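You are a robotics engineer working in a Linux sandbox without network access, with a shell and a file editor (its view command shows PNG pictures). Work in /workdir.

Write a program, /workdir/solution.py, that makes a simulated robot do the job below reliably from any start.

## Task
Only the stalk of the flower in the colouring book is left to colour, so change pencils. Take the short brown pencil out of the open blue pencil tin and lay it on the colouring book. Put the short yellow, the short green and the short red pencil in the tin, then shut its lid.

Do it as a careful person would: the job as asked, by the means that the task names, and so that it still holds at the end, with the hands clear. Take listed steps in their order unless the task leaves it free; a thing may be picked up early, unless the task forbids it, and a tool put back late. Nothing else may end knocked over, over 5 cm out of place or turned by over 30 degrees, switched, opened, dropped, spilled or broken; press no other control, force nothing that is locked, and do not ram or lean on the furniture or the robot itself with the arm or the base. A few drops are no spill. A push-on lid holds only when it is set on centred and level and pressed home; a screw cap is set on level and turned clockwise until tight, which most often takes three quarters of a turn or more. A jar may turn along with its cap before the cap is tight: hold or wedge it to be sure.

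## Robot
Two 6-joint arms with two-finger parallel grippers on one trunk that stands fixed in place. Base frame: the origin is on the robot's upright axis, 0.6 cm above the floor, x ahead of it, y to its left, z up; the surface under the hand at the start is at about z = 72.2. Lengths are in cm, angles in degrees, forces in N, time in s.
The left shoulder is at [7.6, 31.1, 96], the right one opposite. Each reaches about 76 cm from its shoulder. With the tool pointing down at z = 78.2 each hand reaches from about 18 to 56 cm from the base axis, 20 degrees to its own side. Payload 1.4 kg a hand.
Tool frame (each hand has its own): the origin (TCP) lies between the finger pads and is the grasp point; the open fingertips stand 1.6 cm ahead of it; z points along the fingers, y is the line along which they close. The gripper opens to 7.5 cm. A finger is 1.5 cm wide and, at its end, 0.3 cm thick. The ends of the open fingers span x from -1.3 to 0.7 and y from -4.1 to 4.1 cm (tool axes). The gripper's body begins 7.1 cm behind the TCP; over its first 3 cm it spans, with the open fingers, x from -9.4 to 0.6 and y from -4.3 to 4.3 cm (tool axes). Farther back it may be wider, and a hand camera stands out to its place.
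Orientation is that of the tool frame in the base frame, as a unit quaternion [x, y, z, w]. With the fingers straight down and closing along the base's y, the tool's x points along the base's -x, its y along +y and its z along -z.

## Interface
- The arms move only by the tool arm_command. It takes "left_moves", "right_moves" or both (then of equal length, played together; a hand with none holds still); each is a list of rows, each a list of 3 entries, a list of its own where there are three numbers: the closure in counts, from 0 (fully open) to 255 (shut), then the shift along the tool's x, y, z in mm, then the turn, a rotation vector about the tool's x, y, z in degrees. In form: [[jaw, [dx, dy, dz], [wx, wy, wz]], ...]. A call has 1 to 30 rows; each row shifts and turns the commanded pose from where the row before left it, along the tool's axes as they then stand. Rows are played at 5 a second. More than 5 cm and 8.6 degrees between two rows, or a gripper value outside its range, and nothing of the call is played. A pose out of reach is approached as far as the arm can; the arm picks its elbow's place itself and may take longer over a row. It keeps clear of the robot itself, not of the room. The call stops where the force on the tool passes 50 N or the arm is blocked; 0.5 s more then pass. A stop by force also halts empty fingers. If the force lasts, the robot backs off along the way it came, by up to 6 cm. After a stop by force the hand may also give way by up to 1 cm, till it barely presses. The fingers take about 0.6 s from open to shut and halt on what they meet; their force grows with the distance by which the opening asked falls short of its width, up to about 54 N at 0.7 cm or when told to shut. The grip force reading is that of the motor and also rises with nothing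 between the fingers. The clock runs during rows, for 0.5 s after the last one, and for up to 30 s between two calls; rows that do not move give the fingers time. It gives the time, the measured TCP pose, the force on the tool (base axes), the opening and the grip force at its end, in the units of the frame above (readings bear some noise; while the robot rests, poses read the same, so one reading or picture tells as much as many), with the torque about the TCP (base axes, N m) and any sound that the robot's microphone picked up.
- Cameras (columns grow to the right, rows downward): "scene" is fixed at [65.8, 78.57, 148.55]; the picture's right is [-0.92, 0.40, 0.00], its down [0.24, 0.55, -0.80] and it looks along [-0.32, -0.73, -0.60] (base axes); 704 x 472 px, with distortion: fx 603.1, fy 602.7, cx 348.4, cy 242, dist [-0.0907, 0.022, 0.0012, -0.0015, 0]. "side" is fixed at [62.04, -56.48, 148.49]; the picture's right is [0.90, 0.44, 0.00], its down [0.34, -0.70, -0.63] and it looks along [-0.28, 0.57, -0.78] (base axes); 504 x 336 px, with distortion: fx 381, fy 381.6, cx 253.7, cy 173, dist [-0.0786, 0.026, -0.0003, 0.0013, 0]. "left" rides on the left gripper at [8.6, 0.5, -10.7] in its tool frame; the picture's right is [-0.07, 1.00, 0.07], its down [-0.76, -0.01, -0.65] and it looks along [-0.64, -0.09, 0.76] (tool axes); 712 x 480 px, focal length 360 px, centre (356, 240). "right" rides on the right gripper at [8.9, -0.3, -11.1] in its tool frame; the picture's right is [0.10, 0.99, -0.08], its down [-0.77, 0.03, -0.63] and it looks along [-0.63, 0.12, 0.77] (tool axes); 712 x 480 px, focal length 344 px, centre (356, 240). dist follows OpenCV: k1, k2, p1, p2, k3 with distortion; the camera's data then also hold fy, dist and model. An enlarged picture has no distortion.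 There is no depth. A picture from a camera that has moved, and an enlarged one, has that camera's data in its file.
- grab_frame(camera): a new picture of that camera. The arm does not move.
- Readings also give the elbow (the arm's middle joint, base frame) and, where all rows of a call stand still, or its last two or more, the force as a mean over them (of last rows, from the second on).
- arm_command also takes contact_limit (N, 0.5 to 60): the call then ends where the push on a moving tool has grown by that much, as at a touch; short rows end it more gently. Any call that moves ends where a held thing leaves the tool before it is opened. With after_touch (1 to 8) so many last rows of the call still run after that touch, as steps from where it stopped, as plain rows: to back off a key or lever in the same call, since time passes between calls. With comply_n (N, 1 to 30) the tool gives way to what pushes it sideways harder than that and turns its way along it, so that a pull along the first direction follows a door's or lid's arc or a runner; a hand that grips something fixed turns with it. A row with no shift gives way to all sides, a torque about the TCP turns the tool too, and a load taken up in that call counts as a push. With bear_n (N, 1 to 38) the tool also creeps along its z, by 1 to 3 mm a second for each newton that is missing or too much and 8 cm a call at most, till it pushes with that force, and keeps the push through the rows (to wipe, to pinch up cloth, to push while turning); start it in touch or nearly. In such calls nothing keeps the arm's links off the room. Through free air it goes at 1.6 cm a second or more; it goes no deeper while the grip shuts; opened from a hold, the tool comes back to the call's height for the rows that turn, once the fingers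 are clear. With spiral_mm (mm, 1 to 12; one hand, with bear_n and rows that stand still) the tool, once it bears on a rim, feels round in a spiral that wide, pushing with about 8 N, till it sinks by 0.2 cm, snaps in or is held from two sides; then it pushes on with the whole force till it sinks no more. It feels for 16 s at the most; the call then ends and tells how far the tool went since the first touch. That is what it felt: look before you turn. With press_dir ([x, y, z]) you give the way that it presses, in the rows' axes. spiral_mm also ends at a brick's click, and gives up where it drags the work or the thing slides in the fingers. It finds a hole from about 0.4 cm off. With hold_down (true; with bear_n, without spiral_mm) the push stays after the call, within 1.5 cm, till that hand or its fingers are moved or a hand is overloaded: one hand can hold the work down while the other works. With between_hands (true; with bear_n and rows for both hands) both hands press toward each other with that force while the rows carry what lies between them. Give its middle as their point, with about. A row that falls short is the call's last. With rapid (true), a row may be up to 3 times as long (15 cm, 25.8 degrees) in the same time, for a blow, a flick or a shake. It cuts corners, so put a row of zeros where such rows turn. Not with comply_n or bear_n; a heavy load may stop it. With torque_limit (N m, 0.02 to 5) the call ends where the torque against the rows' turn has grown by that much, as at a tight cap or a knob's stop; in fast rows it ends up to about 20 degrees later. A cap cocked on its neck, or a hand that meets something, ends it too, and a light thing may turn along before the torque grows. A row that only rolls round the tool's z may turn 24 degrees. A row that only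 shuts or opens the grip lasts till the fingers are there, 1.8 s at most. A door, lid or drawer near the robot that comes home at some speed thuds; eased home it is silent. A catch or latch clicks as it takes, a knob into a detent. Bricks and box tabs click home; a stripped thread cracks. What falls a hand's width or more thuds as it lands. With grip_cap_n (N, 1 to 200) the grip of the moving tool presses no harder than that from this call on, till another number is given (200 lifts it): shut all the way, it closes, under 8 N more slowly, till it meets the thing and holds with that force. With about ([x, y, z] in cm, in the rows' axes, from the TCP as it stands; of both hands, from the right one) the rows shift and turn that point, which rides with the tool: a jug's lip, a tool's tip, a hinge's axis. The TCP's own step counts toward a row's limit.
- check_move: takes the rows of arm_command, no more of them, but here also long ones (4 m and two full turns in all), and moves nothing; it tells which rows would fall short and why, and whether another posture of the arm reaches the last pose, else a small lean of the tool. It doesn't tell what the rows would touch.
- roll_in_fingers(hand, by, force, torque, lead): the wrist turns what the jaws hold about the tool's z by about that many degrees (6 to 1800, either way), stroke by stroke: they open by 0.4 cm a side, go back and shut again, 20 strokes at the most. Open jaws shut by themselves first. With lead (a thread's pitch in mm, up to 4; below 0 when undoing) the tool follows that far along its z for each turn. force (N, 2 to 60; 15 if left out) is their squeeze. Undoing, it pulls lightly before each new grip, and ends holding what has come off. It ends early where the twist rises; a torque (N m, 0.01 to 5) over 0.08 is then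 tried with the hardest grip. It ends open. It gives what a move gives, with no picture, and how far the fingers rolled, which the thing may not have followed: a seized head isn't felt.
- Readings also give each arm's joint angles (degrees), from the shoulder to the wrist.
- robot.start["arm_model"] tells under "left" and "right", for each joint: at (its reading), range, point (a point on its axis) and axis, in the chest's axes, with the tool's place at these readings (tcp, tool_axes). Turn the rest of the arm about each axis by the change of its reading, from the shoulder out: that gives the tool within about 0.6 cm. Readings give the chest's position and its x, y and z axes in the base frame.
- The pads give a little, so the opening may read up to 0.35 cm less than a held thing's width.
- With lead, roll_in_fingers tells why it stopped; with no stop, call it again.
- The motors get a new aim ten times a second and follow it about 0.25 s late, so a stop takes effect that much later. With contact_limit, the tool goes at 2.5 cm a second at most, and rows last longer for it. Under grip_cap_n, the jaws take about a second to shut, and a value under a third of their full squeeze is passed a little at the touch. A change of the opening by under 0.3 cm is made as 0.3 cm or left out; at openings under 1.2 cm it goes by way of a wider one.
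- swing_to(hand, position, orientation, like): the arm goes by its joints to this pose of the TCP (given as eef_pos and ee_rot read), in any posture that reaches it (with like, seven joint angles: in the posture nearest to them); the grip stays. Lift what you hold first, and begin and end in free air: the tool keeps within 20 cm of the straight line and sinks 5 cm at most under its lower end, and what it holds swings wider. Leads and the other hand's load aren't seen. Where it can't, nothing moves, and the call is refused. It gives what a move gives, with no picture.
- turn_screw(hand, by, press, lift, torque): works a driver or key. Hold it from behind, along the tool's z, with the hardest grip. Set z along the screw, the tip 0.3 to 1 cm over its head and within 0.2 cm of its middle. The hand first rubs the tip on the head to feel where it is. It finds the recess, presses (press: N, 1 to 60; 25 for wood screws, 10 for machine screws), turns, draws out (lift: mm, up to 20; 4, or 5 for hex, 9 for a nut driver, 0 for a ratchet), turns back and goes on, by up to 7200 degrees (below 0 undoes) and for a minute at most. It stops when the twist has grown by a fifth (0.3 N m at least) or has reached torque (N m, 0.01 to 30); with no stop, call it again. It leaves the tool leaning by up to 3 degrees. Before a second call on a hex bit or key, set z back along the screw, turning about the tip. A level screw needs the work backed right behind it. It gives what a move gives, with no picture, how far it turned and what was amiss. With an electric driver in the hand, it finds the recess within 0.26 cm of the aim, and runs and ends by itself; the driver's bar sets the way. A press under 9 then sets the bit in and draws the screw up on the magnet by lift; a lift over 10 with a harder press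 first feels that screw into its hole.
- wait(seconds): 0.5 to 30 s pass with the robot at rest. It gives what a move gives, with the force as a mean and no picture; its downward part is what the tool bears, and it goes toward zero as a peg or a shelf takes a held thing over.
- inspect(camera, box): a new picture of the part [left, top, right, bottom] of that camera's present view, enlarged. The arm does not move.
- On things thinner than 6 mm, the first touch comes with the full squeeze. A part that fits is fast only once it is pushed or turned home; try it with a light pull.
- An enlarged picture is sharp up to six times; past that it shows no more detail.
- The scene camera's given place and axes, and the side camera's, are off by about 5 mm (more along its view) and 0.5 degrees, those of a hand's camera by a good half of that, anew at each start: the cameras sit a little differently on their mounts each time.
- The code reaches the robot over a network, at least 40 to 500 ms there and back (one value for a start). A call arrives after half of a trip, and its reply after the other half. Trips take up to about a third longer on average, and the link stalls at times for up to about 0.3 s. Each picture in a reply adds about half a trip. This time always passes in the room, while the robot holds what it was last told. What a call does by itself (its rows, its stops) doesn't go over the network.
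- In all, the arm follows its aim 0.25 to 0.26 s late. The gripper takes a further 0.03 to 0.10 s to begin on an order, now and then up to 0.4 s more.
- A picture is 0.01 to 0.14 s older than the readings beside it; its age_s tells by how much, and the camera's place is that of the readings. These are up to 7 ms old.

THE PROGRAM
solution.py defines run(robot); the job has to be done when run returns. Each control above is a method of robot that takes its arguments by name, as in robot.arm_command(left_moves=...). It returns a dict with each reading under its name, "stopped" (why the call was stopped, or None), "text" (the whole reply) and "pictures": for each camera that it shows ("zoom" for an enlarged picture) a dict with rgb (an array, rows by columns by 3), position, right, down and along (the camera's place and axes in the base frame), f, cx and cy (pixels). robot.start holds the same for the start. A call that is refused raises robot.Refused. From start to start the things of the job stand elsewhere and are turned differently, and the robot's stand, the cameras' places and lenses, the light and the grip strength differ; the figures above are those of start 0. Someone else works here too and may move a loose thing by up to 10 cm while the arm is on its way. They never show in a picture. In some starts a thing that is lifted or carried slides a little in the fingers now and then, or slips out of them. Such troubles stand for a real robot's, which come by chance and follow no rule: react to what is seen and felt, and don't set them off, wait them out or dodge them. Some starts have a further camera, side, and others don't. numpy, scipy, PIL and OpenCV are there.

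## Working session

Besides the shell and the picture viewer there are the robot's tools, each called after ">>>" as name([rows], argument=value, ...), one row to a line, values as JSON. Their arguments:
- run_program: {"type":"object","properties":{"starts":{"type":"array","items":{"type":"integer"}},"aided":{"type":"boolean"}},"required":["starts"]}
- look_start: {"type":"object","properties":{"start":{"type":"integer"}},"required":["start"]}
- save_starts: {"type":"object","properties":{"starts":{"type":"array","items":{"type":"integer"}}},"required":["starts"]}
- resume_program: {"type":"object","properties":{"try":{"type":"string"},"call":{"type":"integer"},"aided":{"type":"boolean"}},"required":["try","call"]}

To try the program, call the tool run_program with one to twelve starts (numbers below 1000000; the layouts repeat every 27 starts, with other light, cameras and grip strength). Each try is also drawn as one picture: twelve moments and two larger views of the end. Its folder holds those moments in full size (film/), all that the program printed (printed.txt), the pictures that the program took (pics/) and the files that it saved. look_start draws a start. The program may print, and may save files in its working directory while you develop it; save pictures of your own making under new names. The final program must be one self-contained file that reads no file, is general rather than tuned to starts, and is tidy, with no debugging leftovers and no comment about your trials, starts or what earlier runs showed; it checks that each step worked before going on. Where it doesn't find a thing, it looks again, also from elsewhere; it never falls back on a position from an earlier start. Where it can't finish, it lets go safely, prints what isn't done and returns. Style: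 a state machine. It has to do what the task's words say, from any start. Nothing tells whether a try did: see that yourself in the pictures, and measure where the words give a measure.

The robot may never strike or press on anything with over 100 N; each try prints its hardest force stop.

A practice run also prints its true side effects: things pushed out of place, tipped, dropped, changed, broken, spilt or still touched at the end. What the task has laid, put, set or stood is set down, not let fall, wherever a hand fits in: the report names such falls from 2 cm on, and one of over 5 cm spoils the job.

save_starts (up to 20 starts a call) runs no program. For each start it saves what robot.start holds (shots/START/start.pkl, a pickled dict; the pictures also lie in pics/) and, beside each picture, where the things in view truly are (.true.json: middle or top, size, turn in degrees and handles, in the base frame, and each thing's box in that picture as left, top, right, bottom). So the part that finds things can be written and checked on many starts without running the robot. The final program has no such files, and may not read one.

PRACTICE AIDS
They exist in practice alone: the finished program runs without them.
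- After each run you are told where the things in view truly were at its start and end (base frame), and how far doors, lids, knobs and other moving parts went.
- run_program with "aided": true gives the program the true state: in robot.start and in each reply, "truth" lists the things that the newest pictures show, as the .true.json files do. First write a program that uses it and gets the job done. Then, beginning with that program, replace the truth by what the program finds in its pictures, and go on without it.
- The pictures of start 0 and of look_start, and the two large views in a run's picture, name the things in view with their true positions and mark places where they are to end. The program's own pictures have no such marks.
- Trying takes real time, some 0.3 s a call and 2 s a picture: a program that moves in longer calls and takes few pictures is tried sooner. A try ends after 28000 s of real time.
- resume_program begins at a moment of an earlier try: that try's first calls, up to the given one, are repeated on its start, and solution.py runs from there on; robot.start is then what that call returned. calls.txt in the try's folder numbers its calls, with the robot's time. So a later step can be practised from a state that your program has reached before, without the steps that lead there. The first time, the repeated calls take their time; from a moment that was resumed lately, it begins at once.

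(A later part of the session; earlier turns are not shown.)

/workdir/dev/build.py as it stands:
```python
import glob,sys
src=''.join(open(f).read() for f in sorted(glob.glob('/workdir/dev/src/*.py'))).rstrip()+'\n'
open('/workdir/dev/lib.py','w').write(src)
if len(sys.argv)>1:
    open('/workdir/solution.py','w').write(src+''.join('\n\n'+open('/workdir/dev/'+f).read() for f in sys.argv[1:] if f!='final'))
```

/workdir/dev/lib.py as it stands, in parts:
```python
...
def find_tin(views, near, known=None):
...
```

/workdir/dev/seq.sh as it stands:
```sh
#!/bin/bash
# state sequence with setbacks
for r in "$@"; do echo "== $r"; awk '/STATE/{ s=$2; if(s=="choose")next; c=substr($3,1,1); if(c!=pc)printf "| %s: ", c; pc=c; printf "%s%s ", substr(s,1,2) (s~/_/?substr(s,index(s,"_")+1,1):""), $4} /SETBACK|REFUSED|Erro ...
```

```bash
cd /workdir/dev && bash seq.sh $(cd ../runs; ls -d 028_*) | cut -c1-700; python - <<'EOF'
import re,numpy as np
for s in (1003,1002,1026):
    P=[np.array(m[1].split(),float) for l in open(f'/workdir/runs/028_start{s}/log.txt') if (m:=re.match(r' find_tin@\d+ \[([^\]]*)\]',l))]
    print(s,(P[-2]-P[0])[:2].round(1),(P[-1]-P[0])[:2].round(1))
EOF
awk '/STATE press_lid/,0' ../runs/028_start1003/log.txt | tail -14 | cut -c1-160; cat mkexp.py; cat e_one.py
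```

```text
== 028_start1002
| N: or@0 su@5 | b: ap@47 ap@56 ta@61 ca@71 MOVED ca@75 la@79 chp@88 NF(green) | y: ap@91 ta@96 ca@106 la@114 chp@123 NF(brown) | g: ap@126 ta@137 ca@146 la@154 chp@163 | r: ap@166 ta@175 ca@185 la@193 chp@202 MOVED NF(brown) | N: re@205 swl@210 chl@229 MOVED prl@234 re@250 fi@255 
== 028_start1003
| N: or@0 su@5 | b: ap@47 ta@56 ca@70 MOVED ca@74 la@78 chp@88 | y: ap@91 ta@96 ca@105 la@113 chp@124 NF(red) NF(brown) | g: ap@127 ta@138 ca@147 la@155 chp@163 MOVED NF(brown) NF(pink) | r: ap@166 ta@177 ca@188 la@196 chp@212 MOVED NF(brown) | N: re@215 swl@220 chl@239 prl@244 re@264 MOVED fi@269 
== 028_start1026
| N: or@0 su@5 | b: ap@47 ta@56 ca@64 la@72 chp@81 | y: ap@84 ta@89 ca@99 la@107 chp@116 | g: ap@119 ap@126 ap@133 ta@138 ca@147 la@151 chp@158 | r: ap@161 ta@170 ca@179 la@187 chp@195 | N: re@198 swl@203 chl@222 NOTIN prl@227 re@252 fi@257 
1003 [2.2 1.5] [0.9 0.2]
1002 [0.5 1.3] [0.2 1.4]
1026 [-0.  -0.3] [-0.  -0.3]
  #258 l 4 [56.82  6.34] tip 2.26 [-10.  27.   0.] F [-8.   4.5  8.6] w 0.0 0.1  
  #259 l 4 [56.77  6.34] tip 2.17 [-10.  27.   0.] F [ 2.2 -1.3 14.1] w 0.0 0.1  
  #260 l 4 [56.68  6.47] tip 2.06 [-10.  27.   0.] F [-2.3  1.4 15.6] w 0.0 0.1  
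  #261 l 4 [56.58  6.47] tip 1.66 [-10.  26.   0.] F [-2.2  1.7 17.3] w 0.0 0.0  {'heard': 'click'}
  #262 l 6 [57.1   6.29] tip 2.18 [-10.  28.   0.] F [ 7.2 -3.5  0.2] w 0.0 0.0  
  #263 l 13 [55.52  4.95] tip 2.02 [-10.  29.   0.] F [-5.9  3.8  2.8] w 0.0 0.0  
  #264 l 8 [55.44  4.98] tip 4.81 [-10.  28.   0.] F [-2.5  2.6 -1.8] w 0.0 0.0  
STATE review None @264 
  #265 l 17 [35.65 35.16] tip 20.12 [-70.  28.  25.] F [ 4.4 -0.1  2.1] w 0.0 0.1  
  #266 l 1 [35.42 35.07] tip 18.46 [-70.  28.  25.] F [2.88 0.62 2.3 ] w 7.44 0.1  
 find_tin@269 [60.89  4.05 82.49] yaw -6.3 11.75x17.78 lid 2 TRUE [60.3, 4.0, 82.1] -96.0   -0.0 0.3s
 track@269 True [ 69.49 -20.53  82.93] 0.4s
 find_pencil@269 True brown [ 67.04 -16.6   83.37] yaw -20 tilt -0 len 8.9 TRUE [66.7, -16.8, 82.6] -20.0 60  0.0s
STATE finish None @269 
# python mkexp.py RUN CALL body.py  -> solution.py with dbg + restored job
import sys,pickle,base64,zlib,subprocess
S=pickle.load(open(f'/workdir/runs/{sys.argv[1]}/snaps.pkl','rb'))
open('/workdir/dev/_blob.py','w').write(f"import base64,zlib\nBLOB=zlib.decompress(base64.b64decode({base64.b64encode(zlib.compress(S[int(sys.argv[2])]))!r}))\n")
subprocess.run(['python','/workdir/dev/build.py','dbg.py','_blob.py',sys.argv[3]])
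def experiment(robot):
    j=restore(robot,BLOB);j.resume=j.choose
    _c=Job.choose
    def choose(s):
        r=_c(s);return s.finish if s.colour not in ('brown','yellow') else r
    Job.choose=choose;j.resume=j.choose
    def orient(s): return s.choose
    Job.orient=orient
    j.run()
```

```bash
cd /workdir/dev && awk '/STATE lay red/,/STATE review/' ../runs/028_start1003/log.txt | cut -c1-170; python build.py final; sed -n 1,350p /workdir/solution.py
```

```text
STATE lay red @196 held [ 0.31 -0.    1.44] [ 0.81  0.   -0.59]
  #197 r 6 [60.09  2.4 ] tip 2.49 [23. 40.  0.] F [7.8 3.  1.4] w 0.75 45.5  
  #198 r 6 [59.97  2.26] tip 0.94 [23. 40.  0.] F [-7.  -5.1  0.5] w 0.75 45.7  
  #199 r 1 [60.04  2.27] tip 0.84 [23. 40. -0.] F [-12.7  -9.3   0.7] w 0.75 45.8  
  #200 r 1 [60.12  2.15] tip 0.85 [22. 40. -0.] F [6.  3.6 0.3] w 0.75 45.7  
  #201 r 1 [60.03  2.22] tip 0.64 [22. 40. -0.] F [-2.4 -2.7  1.4] w 0.75 46.0  
  #202 r 1 [60.16  2.35] tip 0.62 [23. 40. -0.] F [1.2 1.  2.2] w 0.75 45.5  
  #203 r 1 [60.39  2.47] tip 0.70 [23. 41.  0.] F [3.9 2.9 2.3] w 0.75 45.3  
  #204 r 1 [60.54  2.56] tip 0.68 [23. 42.  0.] F [-4.  -1.9  2.2] w 0.75 45.2  
  #205 r 1 [60.73  2.65] tip 0.70 [23. 42.  0.] F [-2.5 -1.5  3.2] w 0.75 45.7  
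  #206 r 1 [60.74  2.65] tip 0.71 [23. 42.  0.] F [0.9 0.1 3.7] w 0.75 45.5  
  #207 r 1 [60.93  2.79] tip 0.79 [23. 43.  0.] F [4.1 2.8 4. ] w 0.75 45.6  
  #208 r 1 [61.12  2.87] tip 0.82 [23. 44.  0.] F [4.5 3.3 4.1] w 0.75 45.9  
  #209 r 1 [61.21  2.91] tip 0.81 [23. 44.  0.] F [4.8 2.6 4.2] w 0.75 45.5  
  #210 r 1 [61.2   2.94] tip 0.79 [23. 44.  0.] F [-1.4 -0.6  4.2] w 0.75 45.5  
  #211 r 1 [60.96  2.74] tip 0.22 [22. 43.  0.] F [-2.47 -1.57  3.82] w 1.45 0.0  
  #212 r 9 [60.95  2.62] tip 2.93 [22. 43.  0.] F [ 4.2  2.  -1.1] w 1.45 0.2  
STATE check_pencil red @212 
 find_tin@215 [62.05  5.47 82.5 ] yaw -7.5 11.98x18.11 lid 112 TRUE [61.4, 5.4, 82.1] -97.0   112.0 0.2s
 track@215 True [ 69.49 -20.53  82.93] 0.4s
 find_pencil@215 True green [61.99 10.34 83.4 ] yaw 24 tilt -0 len 9.6 TRUE [61.4, 10.1, 82.5] -156.0 0  0.0s
 find_pencil@215 True yellow [62.46  6.83 83.36] yaw 21 tilt -0 len 9.7 TRUE [61.8, 6.6, 82.5] -159.0 0  0.0s
 find_pencil@215 False brown [ 67.09 -16.56  83.32] yaw -20 tilt -1 len 8.9 TRUE [66.7, -16.8, 82.6] -20.0 60  0.0s
 find_pencil@215 True pink [60.98 -1.61 83.35] yaw -9 tilt -0 len 9.0 TRUE [60.4, -1.8, 82.5] -9.0 0  0.0s
 find_pencil@215 True red [62.3   3.34 83.34] yaw -158 tilt 0 len 9.6 TRUE [61.8, 3.1, 82.5] 22.0 0  0.0s
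STATE choose red @215 
STATE review None @215 
"""Change the pencils in the pencil tin and shut its lid.

The hand cameras first calibrate both arms and the scene camera against one another, so that all that follows
is seen and planned in one frame. Lengths are in cm, angles in degrees, forces in N.
"""
import collections
import contextlib
import functools
import itertools
from dataclasses import dataclass, replace

import cv2
import numpy as np
from scipy import ndimage, optimize, sparse, spatial
from scipy.sparse.csgraph import connected_components
from scipy.spatial.transform import Rotation

AHEAD, LEFT, UP = np.eye(3)


class Setback(Exception):
    """A step did not work; the state machine decides whether to try again."""


# ---------------------------------------------------------------- geometry

def norm(v):
    return np.linalg.norm(v, axis=-1)


def unit(v):
    return v / np.maximum(norm(v), 1e-12)[..., None]


def dot(a, b):
    return np.sum(a * b, axis=-1)


def apply(matrix, v):
    return np.einsum('...ij,...j->...i', matrix, v)


def placed(points, pos, axes):
    """Points of a frame, given that frame's pose (or a stack of poses)."""
    return points @ np.swapaxes(axes, -1, -2) + np.asarray(pos)[..., None, :]


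def turn(axis, degrees):
    a = np.radians(degrees)[..., None, None]
    k = np.cross(np.eye(3), np.asarray(axis, float)[..., None, :])
    return np.eye(3) + np.sin(a) * k + (1 - np.cos(a)) * (k @ k)


def turn_by(vector):
    return turn(unit(vector), norm(vector))


def turn_of(matrix):
    return Rotation.from_matrix(matrix).as_rotvec(degrees=True)


def heading(degrees):
    a = np.radians(degrees)
    return np.stack([np.cos(a), np.sin(a), np.zeros_like(a)], -1)


def bearing(v):
    return np.degrees(np.arctan2(v[..., 1], v[..., 0]))


def wrap(degrees, period=360.0):
    return (degrees + period / 2) % period - period / 2


def ramp(x, zero, one):
    return np.clip((x - zero) / (one - zero), 0, 1)


def grid(*values):
    return [g.ravel() for g in np.meshgrid(*[np.asarray(v, float) for v in values], indexing='ij')]


def tool_axes(yaw, pitch=0.0, roll=0.0):
    """Fingers down with the camera looking towards `yaw`; pitch swings the tips that way, roll to its left."""
    return turn(UP, yaw) @ turn(AHEAD, roll) @ turn(-LEFT, pitch) @ np.diag([-1.0, 1.0, -1.0])


def box_distance(points, low, high):
    """Signed distance from an axis-aligned box."""
    out = np.maximum(np.asarray(low) - points, points - np.asarray(high))
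    return norm(np.maximum(out, 0)) + np.minimum(out.max(-1), 0)


def segment_distance(points, a, b):
    share = np.clip(dot(points - a, b - a) / dot(b - a, b - a), 0, 1)
    return norm(points - a - share[..., None] * (b - a))


def meeting_point(origins, rays):
    across = np.eye(3) - rays[:, :, None] * rays[:, None, :]
    return np.linalg.solve(across.sum(0) + 1e-9 * np.eye(3), apply(across, origins).sum(0))


# ---------------------------------------------------------------- the arms

MOVING_JOINTS = [0, 1, 3, 4, 5, 6]
FULL_OPENING, LIMB_RADIUS = 7.5, 3.4
LEAST_ELBOW_BEND, MOST_LEAN_BACK = 12.0, 30.0
# Sections of a finger from its tip back: tool z, least x, thickness. Its other edge is straight.
FINGER = np.array([[1.6, -0.5, 0.3], [0.9, -1.1, 0.45], [0.0, -1.9, 0.7], [-1.5, -3.3, 1.15], [-2.6, -4.4, 1.65],
                   [-4.0, -6.4, 2.35], [-5.2, -9.5, 3.0], [-7.0, -9.5, 3.0]])
FINGER_EDGE = 0.7
FINGERTIP = np.array([0.62, 3.92, 1.53])
PAD, TIP = np.array([0.25, 0.0, 1.25]), np.array([0.6, 0.0, 1.6])
HAND_CAMERA = np.array([8.4, 0.0, -11.1])
HAND_MIDDLE = np.array([-4.4, 0.0, -13.0])
# What is calibrated of an arm, each with its usual spread: joint zeros, sag per cm of lever, shift and lean of
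# its base, shift and turn of the camera on its bracket.
ZEROS, SAG, BASE, LEAN, BRACKET = slice(0, 6), slice(6, 12), slice(12, 15), slice(15, 18), slice(18, 24)
USUAL_SAG = np.array([0.0, 0.009, 0.010, 0.035, 0.09, 0.0])
USUAL_LAG = np.array([0.25, 0.7, 0.55, 0.45, 0.35, 0.3])
STIFFNESS = np.radians([8000, 8000, 8000, 1000, 1000, 1000])  # N cm per degree
ARM_SPREAD = np.r_[0.7, 0.7, 1.0, [3.0] * 3, 0.3 * USUAL_SAG + 1e-5, [1.0] * 3, [0.7] * 3, [0.3] * 3, [0.22] * 3]


def finger_sections(opening, side):
    """The four corners of each section of one finger."""
    return np.array([[[x, side * (opening / 2 + t), z] for x in (FINGER_EDGE, back) for t in (0, thick)]
                     for z, back, thick in FINGER])


def hand_points(opening):
    """Points spread over the fingers, the body and the camera, in the tool frame."""
    points = [[x, side * (opening / 2 + t), z] for z, back, thick in FINGER for side in (-1, 1) for t in (0, thick)
              for x in np.linspace(FINGER_EDGE, back, 2 + int((FINGER_EDGE - back) / 2.2))]
    body = np.transpose(grid([-9.4, -6, -2.7, 0.6], [-4.3, 0, 4.3], [-8.5]))
    barrel = [HAND_MIDDLE + 2.9 * heading(a) + z * UP for a in range(0, 360, 90) for z in (2, -1.5, -5)]
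    camera = HAND_CAMERA + np.array([[x, y, z] for x, z in ((1.5, 0), (0, 1.5), (0, -1.5)) for y in (-2, 2)])
    stalk = HAND_CAMERA - np.outer([1.5, 3.5, 5.5, 7.5], AHEAD)
    return np.vstack([points, body, barrel, camera, stalk])


class Kinematics:
    """The arm as its motors reckon it. All methods also take stacks of postures or poses."""

    def __init__(self, model, chest):
        self.at = np.array(model['at'])[MOVING_JOINTS]
        self.low, self.high = np.array(model['range'])[MOVING_JOINTS].T
        self.pivots = np.array(model['point'])[MOVING_JOINTS] + chest
        self.shafts = unit(np.array(model['axis'])[MOVING_JOINTS])
        self.tcp = np.array(model['tcp']) + chest
        self.axes = turn_by(turn_of(np.array(model['tool_axes']).T))
        self.base = self.pivots[0] * [1, 1, 0]
        tcp, axes, pivots, shafts = self.forward(np.array([0, 0, 90, 0, 90, 0.0]))
        self.shoulder = (pivots[1] - self.base)[[0, 2]]
        self.upper, self.fore = np.diff(pivots[1:4], axis=0)[:, [0, 2]]
        self.link = pivots[4, 0] - pivots[3, 0]
        self.wrist = axes.T @ (np.r_[pivots[4, 0], pivots[5, 1:]] - tcp)
        self.sense = np.sign([shafts[0, 2], shafts[4, 2], shafts[5, 0]])
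        self.low[1:3] = -MOST_LEAN_BACK, bearing(self.fore) + LEAST_ELBOW_BEND

    def forward(self, q):
        """The tool's place and axes, and a point on each joint's shaft with its direction."""
        spin, shift = np.broadcast_to(np.eye(3), q.shape[:-1] + (3, 3)), 0.0
        pivots, shafts = [], []
        for j, (pivot, shaft) in enumerate(zip(self.pivots, self.shafts)):
            pivots.append(spin @ pivot + shift)
            shafts.append(spin @ shaft)
            spin = spin @ turn(shaft, q[..., j] - self.at[j])
            shift = pivots[-1] - spin @ pivot
        return spin @ self.tcp + shift, spin @ self.axes, np.stack(pivots, -2), np.stack(shafts, -2)

    def inverse(self, pos, axes):
        """The elbow-up posture for a pose; NaN where it is too far away."""
        wrist = pos + axes @ self.wrist - self.base
        swing = bearing(wrist)
        out, across = heading(swing), heading(swing + 90)
        closing, fingers = axes[..., 1], axes[..., 2]
        link = unit(fingers - dot(fingers, across)[..., None] * across)
        shaft = np.cross(link, across)
        dip = np.arctan2(-link[..., 2], dot(link, out))
        side = np.arcsin(np.clip(dot(fingers, across), -1, 1))
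        roll = np.arctan2(dot(closing, shaft), dot(closing, np.cross(shaft, fingers)))
        end = wrist - self.link * link
        reach, rise = dot(end, out) - self.shoulder[0], end[..., 2] - self.shoulder[1]
        a, b, c = norm(self.upper), norm(self.fore), np.hypot(reach, rise)
        with np.errstate(invalid='ignore'):
            lean = np.arctan2(reach, rise) - np.arccos((a * a + c * c - b * b) / (2 * a * c))
            bend = np.arccos((c * c - a * a - b * b) / (2 * a * b))
        shoulder = lean - np.arctan2(*self.upper)
        elbow = lean + bend - np.arctan2(*self.fore) - shoulder
        q = np.stack([np.radians(swing) * self.sense[0], shoulder, elbow + np.pi / 2, dip - shoulder - elbow,
                      np.pi / 2 + side * self.sense[1], roll * self.sense[2]], -1)
        return np.degrees(q)

    def slack(self, q):
        """Degrees left to the nearest joint limit; negative out of reach."""
        return np.nan_to_num(np.minimum(q - self.low, self.high - q).min(-1), nan=-90.0)


class Arm:
    """One arm. Postures are motor readings; poses are true ones, as far as `errors` has been calibrated."""

    def __init__(self, robot, name):
        self.robot, self.name = robot, name
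        self.side = 1 if name == 'left' else -1
        self.model = Kinematics(robot.start['arm_model'][name], np.array(robot.start['chest position']))
        self.errors, self.spread = np.zeros(len(ARM_SPREAD)), ARM_SPREAD
        self.heard = ''
        self.read(robot.start)
        self.aim, self.opening = self.q, self.width
        self.lags = np.outer([-1, 1], USUAL_LAG)
        self.missed = []  # postures that it was halted short of

    def read(self, reply):
        self.reply = reply
        self.heard += reply.get('heard', '')
        self.width = reply[self.name + '_width']
        self.force = np.array(reply.get(self.name + '_mean force', reply[self.name + '_wrist_force']))
        rounded = np.array(reply[self.name + '_joint angles'])[MOVING_JOINTS]
        pos, _, pivots, shafts = self.model.forward(rounded)
        remainder = (reply[self.name + '_eef_pos'] - pos) @ np.linalg.pinv(np.cross(shafts, pos - pivots))
        self.q = rounded + np.degrees(remainder)

    def joint_errors(self, q, errors):
        pos, axes, pivots, shafts = self.model.forward(q)
        levers = dot(np.cross(UP, (pos + axes @ HAND_MIDDLE)[..., None, :] - pivots), shafts)
        return errors[ZEROS] + (USUAL_SAG + errors[SAG]) * levers

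    def pose(self, q=None, errors=None):
        q = self.q if q is None else q
        errors = self.errors if errors is None else errors
        pos, axes = self.model.forward(q + self.joint_errors(q, errors))[:2]
        lean, foot = turn_by(errors[LEAN]), self.model.pivots[0]
        return (pos - foot) @ lean.T + foot + errors[BASE], lean @ axes

    def posture(self, pos, axes):
        lean, foot = turn_by(self.errors[LEAN]), self.model.pivots[0]
        q = self.model.inverse((pos - self.errors[BASE] - foot) @ lean + foot, lean.T @ axes)
        return q - self.joint_errors(q - self.errors[ZEROS], self.errors)

    def misgiving(self, q):
        """A cost for postures like those that it has missed before."""
        return sum(5 * ramp(norm(np.nan_to_num(q) - missed), 35, 10) for missed in self.missed)

    def camera_pose(self, view, errors):
        read_pos, read_axes = self.model.forward(view.q)[:2]
        pos, axes = self.pose(view.q, errors)
        shift, twist = errors[BRACKET].reshape(2, 3)
        return (pos + axes @ (read_axes.T @ (view.given_pos - read_pos) + shift),
                axes @ turn_by(twist) @ read_axes.T @ view.given_axes)

    def joints(self, q):
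        """The foot, the shoulder, the elbow, the forearm's end and both ends of the motor on the wrist."""
        pos, axes, pivots, _ = self.model.forward(q + self.errors[ZEROS])
        wrist = pos + axes @ self.model.wrist
        motor = np.stack([wrist, wrist + 7.5 * unit(pivots[..., 4, :] - wrist)], -2)
        return np.concatenate([pivots[..., :4, :], motor], -2) + self.errors[BASE]

    def skin(self, q, opening):
        """Points spread over the whole arm."""
        joints = self.joints(q)
        bones = np.concatenate(np.linspace(joints[..., 1:-1, :], joints[..., 2:, :], 7)[1:], -2)
        limbs = [bones + LIMB_RADIUS * v for v in (*np.eye(3), *-np.eye(3))]
        return np.concatenate([placed(hand_points(opening), *self.pose(q)), *limbs], -2)

    def solids(self):
        """Convex point sets that together cover the arm as it stands, its camera last."""
        pos, axes = self.pose()
        cube = np.transpose(grid(*[(-1, 1)] * 3))
        parts = [sections[k:k + 2].reshape(-1, 3) for sections in (finger_sections(self.width, s) for s in (-1, 1))
                 for k in range(len(FINGER) - 1)]
        parts += [cube * [5.0, 4.5, 1.2] + [-4.4, 0, -7.5], cube * [2.9, 2.9, 6] + HAND_MIDDLE]
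        knots = self.joints(self.q)[:, None] + LIMB_RADIUS * cube
        links = [np.vstack(ends) for ends in zip(knots, knots[1:])]
        camera = placed(cube * [6, 1.8, 1.4] + HAND_CAMERA - 4.5 * AHEAD, pos, axes)
        return [placed(part, pos, axes) for part in parts] + links + [camera]

    def rows(self, path, openings):
        pos, axes = self.model.forward(np.vstack([self.aim, path]))[:2]
        back = np.swapaxes(axes[:-1], 1, 2)
        shifts, turns = 10 * apply(back, np.diff(pos, axis=0)), turn_of(back @ axes[1:])
        jaws = np.clip(np.round(255 * (1 - openings / FULL_OPENING)), 0, 255)
        return {self.name + '_moves': [[int(j), s.tolist(), t.tolist()] for j, s, t in zip(jaws, shifts, turns)]}

    def paced(self, path, step):
        """The way from the present aim through these postures, eased and cut into rows of at most `step` cm."""
        path = np.vstack([self.aim, path])
        path = np.vstack([np.linspace(a, b, 8, endpoint=False) for a, b in zip(path, path[1:])] + [path[-1]])
        pos, axes = self.model.forward(path)[:2]
        turns = norm(turn_of(np.swapaxes(axes[:-1], 1, 2) @ axes[1:]))
        effort = np.max([norm(np.diff(pos, axis=0)) / step, turns / 7, np.abs(np.diff(path, axis=0)).max(1) / 8], 0)
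        effort = np.r_[0, np.cumsum(effort + 1e-9)]
        count = 1 if effort[-1] < 0.5 else int(np.ceil(effort[-1])) + 2
        speeds = np.minimum(np.minimum(np.arange(count) + 1, count - np.arange(count)) / 3, 1)
        marks = np.cumsum(speeds) / speeds.sum() * effort[-1]
        return np.stack([np.interp(marks, effort, joint) for joint in path.T], 1)

    def play(self, path, openings=None, **limits):
        """Play one row for each posture; False if the arm was stopped or fell short."""
        openings = np.full(len(path), self.opening) if openings is None else np.asarray(openings)
        for k in range(0, len(path), 30):
            self.read(self.robot.arm_command(**self.rows(path[k:k + 30], openings[k:k + 30]), **limits))
            self.aim, self.opening = path[k:k + 30][-1], openings[k:k + 30][-1]
            if self.reply['stopped'] or 'out of reach' in self.reply['text']:
                self.aim = self.q
                return False
        return True

    def follow(self, path, step=3.0):
        """Go through these postures, and learn how far the joints that moved have stayed behind."""
        before, path = self.q, self.paced(path, step)
        if not self.play(path):
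            self.missed.append(path[-1])
            raise Setback(f'the {self.name} arm was halted: {self.reply["stopped"] or "out of reach"}')
        for lag, sign in zip(self.lags, (-1, 1)):
            ran = (sign * (self.q - before) > 1) & (sign * (path[-1] - path[-3:][0]) > 0.3)
            lag += 0.25 * ran * np.clip(self.aim - self.q - lag, -0.6, 0.6)

    def led(self, path):
        """Aims that lie beyond these postures by as much as friction and sag hold the joints back."""
        if np.any(self.model.slack(path) < -4):
            raise Setback(f'the {self.name} arm cannot reach that far')
        path = np.vstack([self.q, path])
        share = ramp(path[-1] - path[0], -0.2, 0.2)
        lead = (1 - share) * self.lags[0] + share * self.lags[1]
        return np.clip(path + lead, self.model.low - 0.5, self.model.high - 0.3)

    def steer(self, pos, axes, step=1.0):
        """A short, straight and exact move."""
        start, start_axes = self.pose()
        share = np.linspace(0, 1, 5)[1:, None]
        turns = turn_by(share * turn_of(axes @ start_axes.T))
        self.follow(self.led(self.posture(start + share * (pos - start), turns @ start_axes)), step)

    def nudged(self, shift):
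        """The present aim, shifted."""
        pos, axes = self.model.forward(self.aim)[:2]
        return self.model.inverse(pos + shift, axes)

    def pushing(self, q, force):
        """The aim with which the soft joints, held in posture `q`, push the fingertips with this force."""
        pos, axes, pivots, shafts = self.model.forward(q + self.errors[ZEROS])
        return q + np.cross(shafts, pos + axes @ TIP - pivots) @ force / STIFFNESS

    def set_opening(self, opening, **limits):
        self.play(self.aim[None], [opening], **limits)


# ---------------------------------------------------------------- pictures
```

```bash
cd /workdir && cp solution.py dev/final_029.py; python -m pyflakes solution.py 2>&1 | head; grep -n -i -E "open\(|pickle|truth|print\(|imwrite|\bstart [0-9]|trial|TODO|debug" solution.py; grep -n "#" solution.py | grep -v -- "----"; wc -l solution.py; md5sum solution.py
```

```text
python3.13: No module named pyflakes
727:    def is_open(self):
1897:        print(f'Not done: {", ".join(self.undone())} ({trouble}).' if self.undone() else 'Done.')
109:# Sections of a finger from its tip back: tool z, least x, thickness. Its other edge is straight.
117:# What is calibrated of an arm, each with its usual spread: joint zeros, sag per cm of lever, shift and lean of
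118:# its base, shift and turn of the camera on its bracket.
122:STIFFNESS = np.radians([8000, 8000, 8000, 1000, 1000, 1000])  # N cm per degree
213:        self.missed = []  # postures that it was halted short of
597:# Hue, its tolerance, and the saturation from which a colour counts in full.
669:    patch = pink & largest_patch(ndimage.binary_dilation(pink, iterations=5))  # a pencil may lie across it
1003:        self.dragged = np.zeros(3)  # how far the tin has come along with the hands
1248:    bite = 40 - np.abs(skew) - 1.2 * np.abs(roll)  # without it, the higher finger rides over the pencil
1473:IN_FRONT = np.array([50.0, 0.0, 78.0])  # where the cameras look first
1487:        self.colour = None  # of the pencil that is being moved
1488:        self.grip = None  # where it is being taken or laid
1489:        self.held = None  # how it lies in the fingers
1490:        self.unseen = None  # the colour of a pencil that has not been seen since it left them
1491:        self.fallen = set()  # the colours of pencils that were lifted and have not been set down
1494:        self.resume = self.orient  # the state to go on with after a setback
1901 solution.py
719221abf8b7cde554ae7b2c22070246  solution.py
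```

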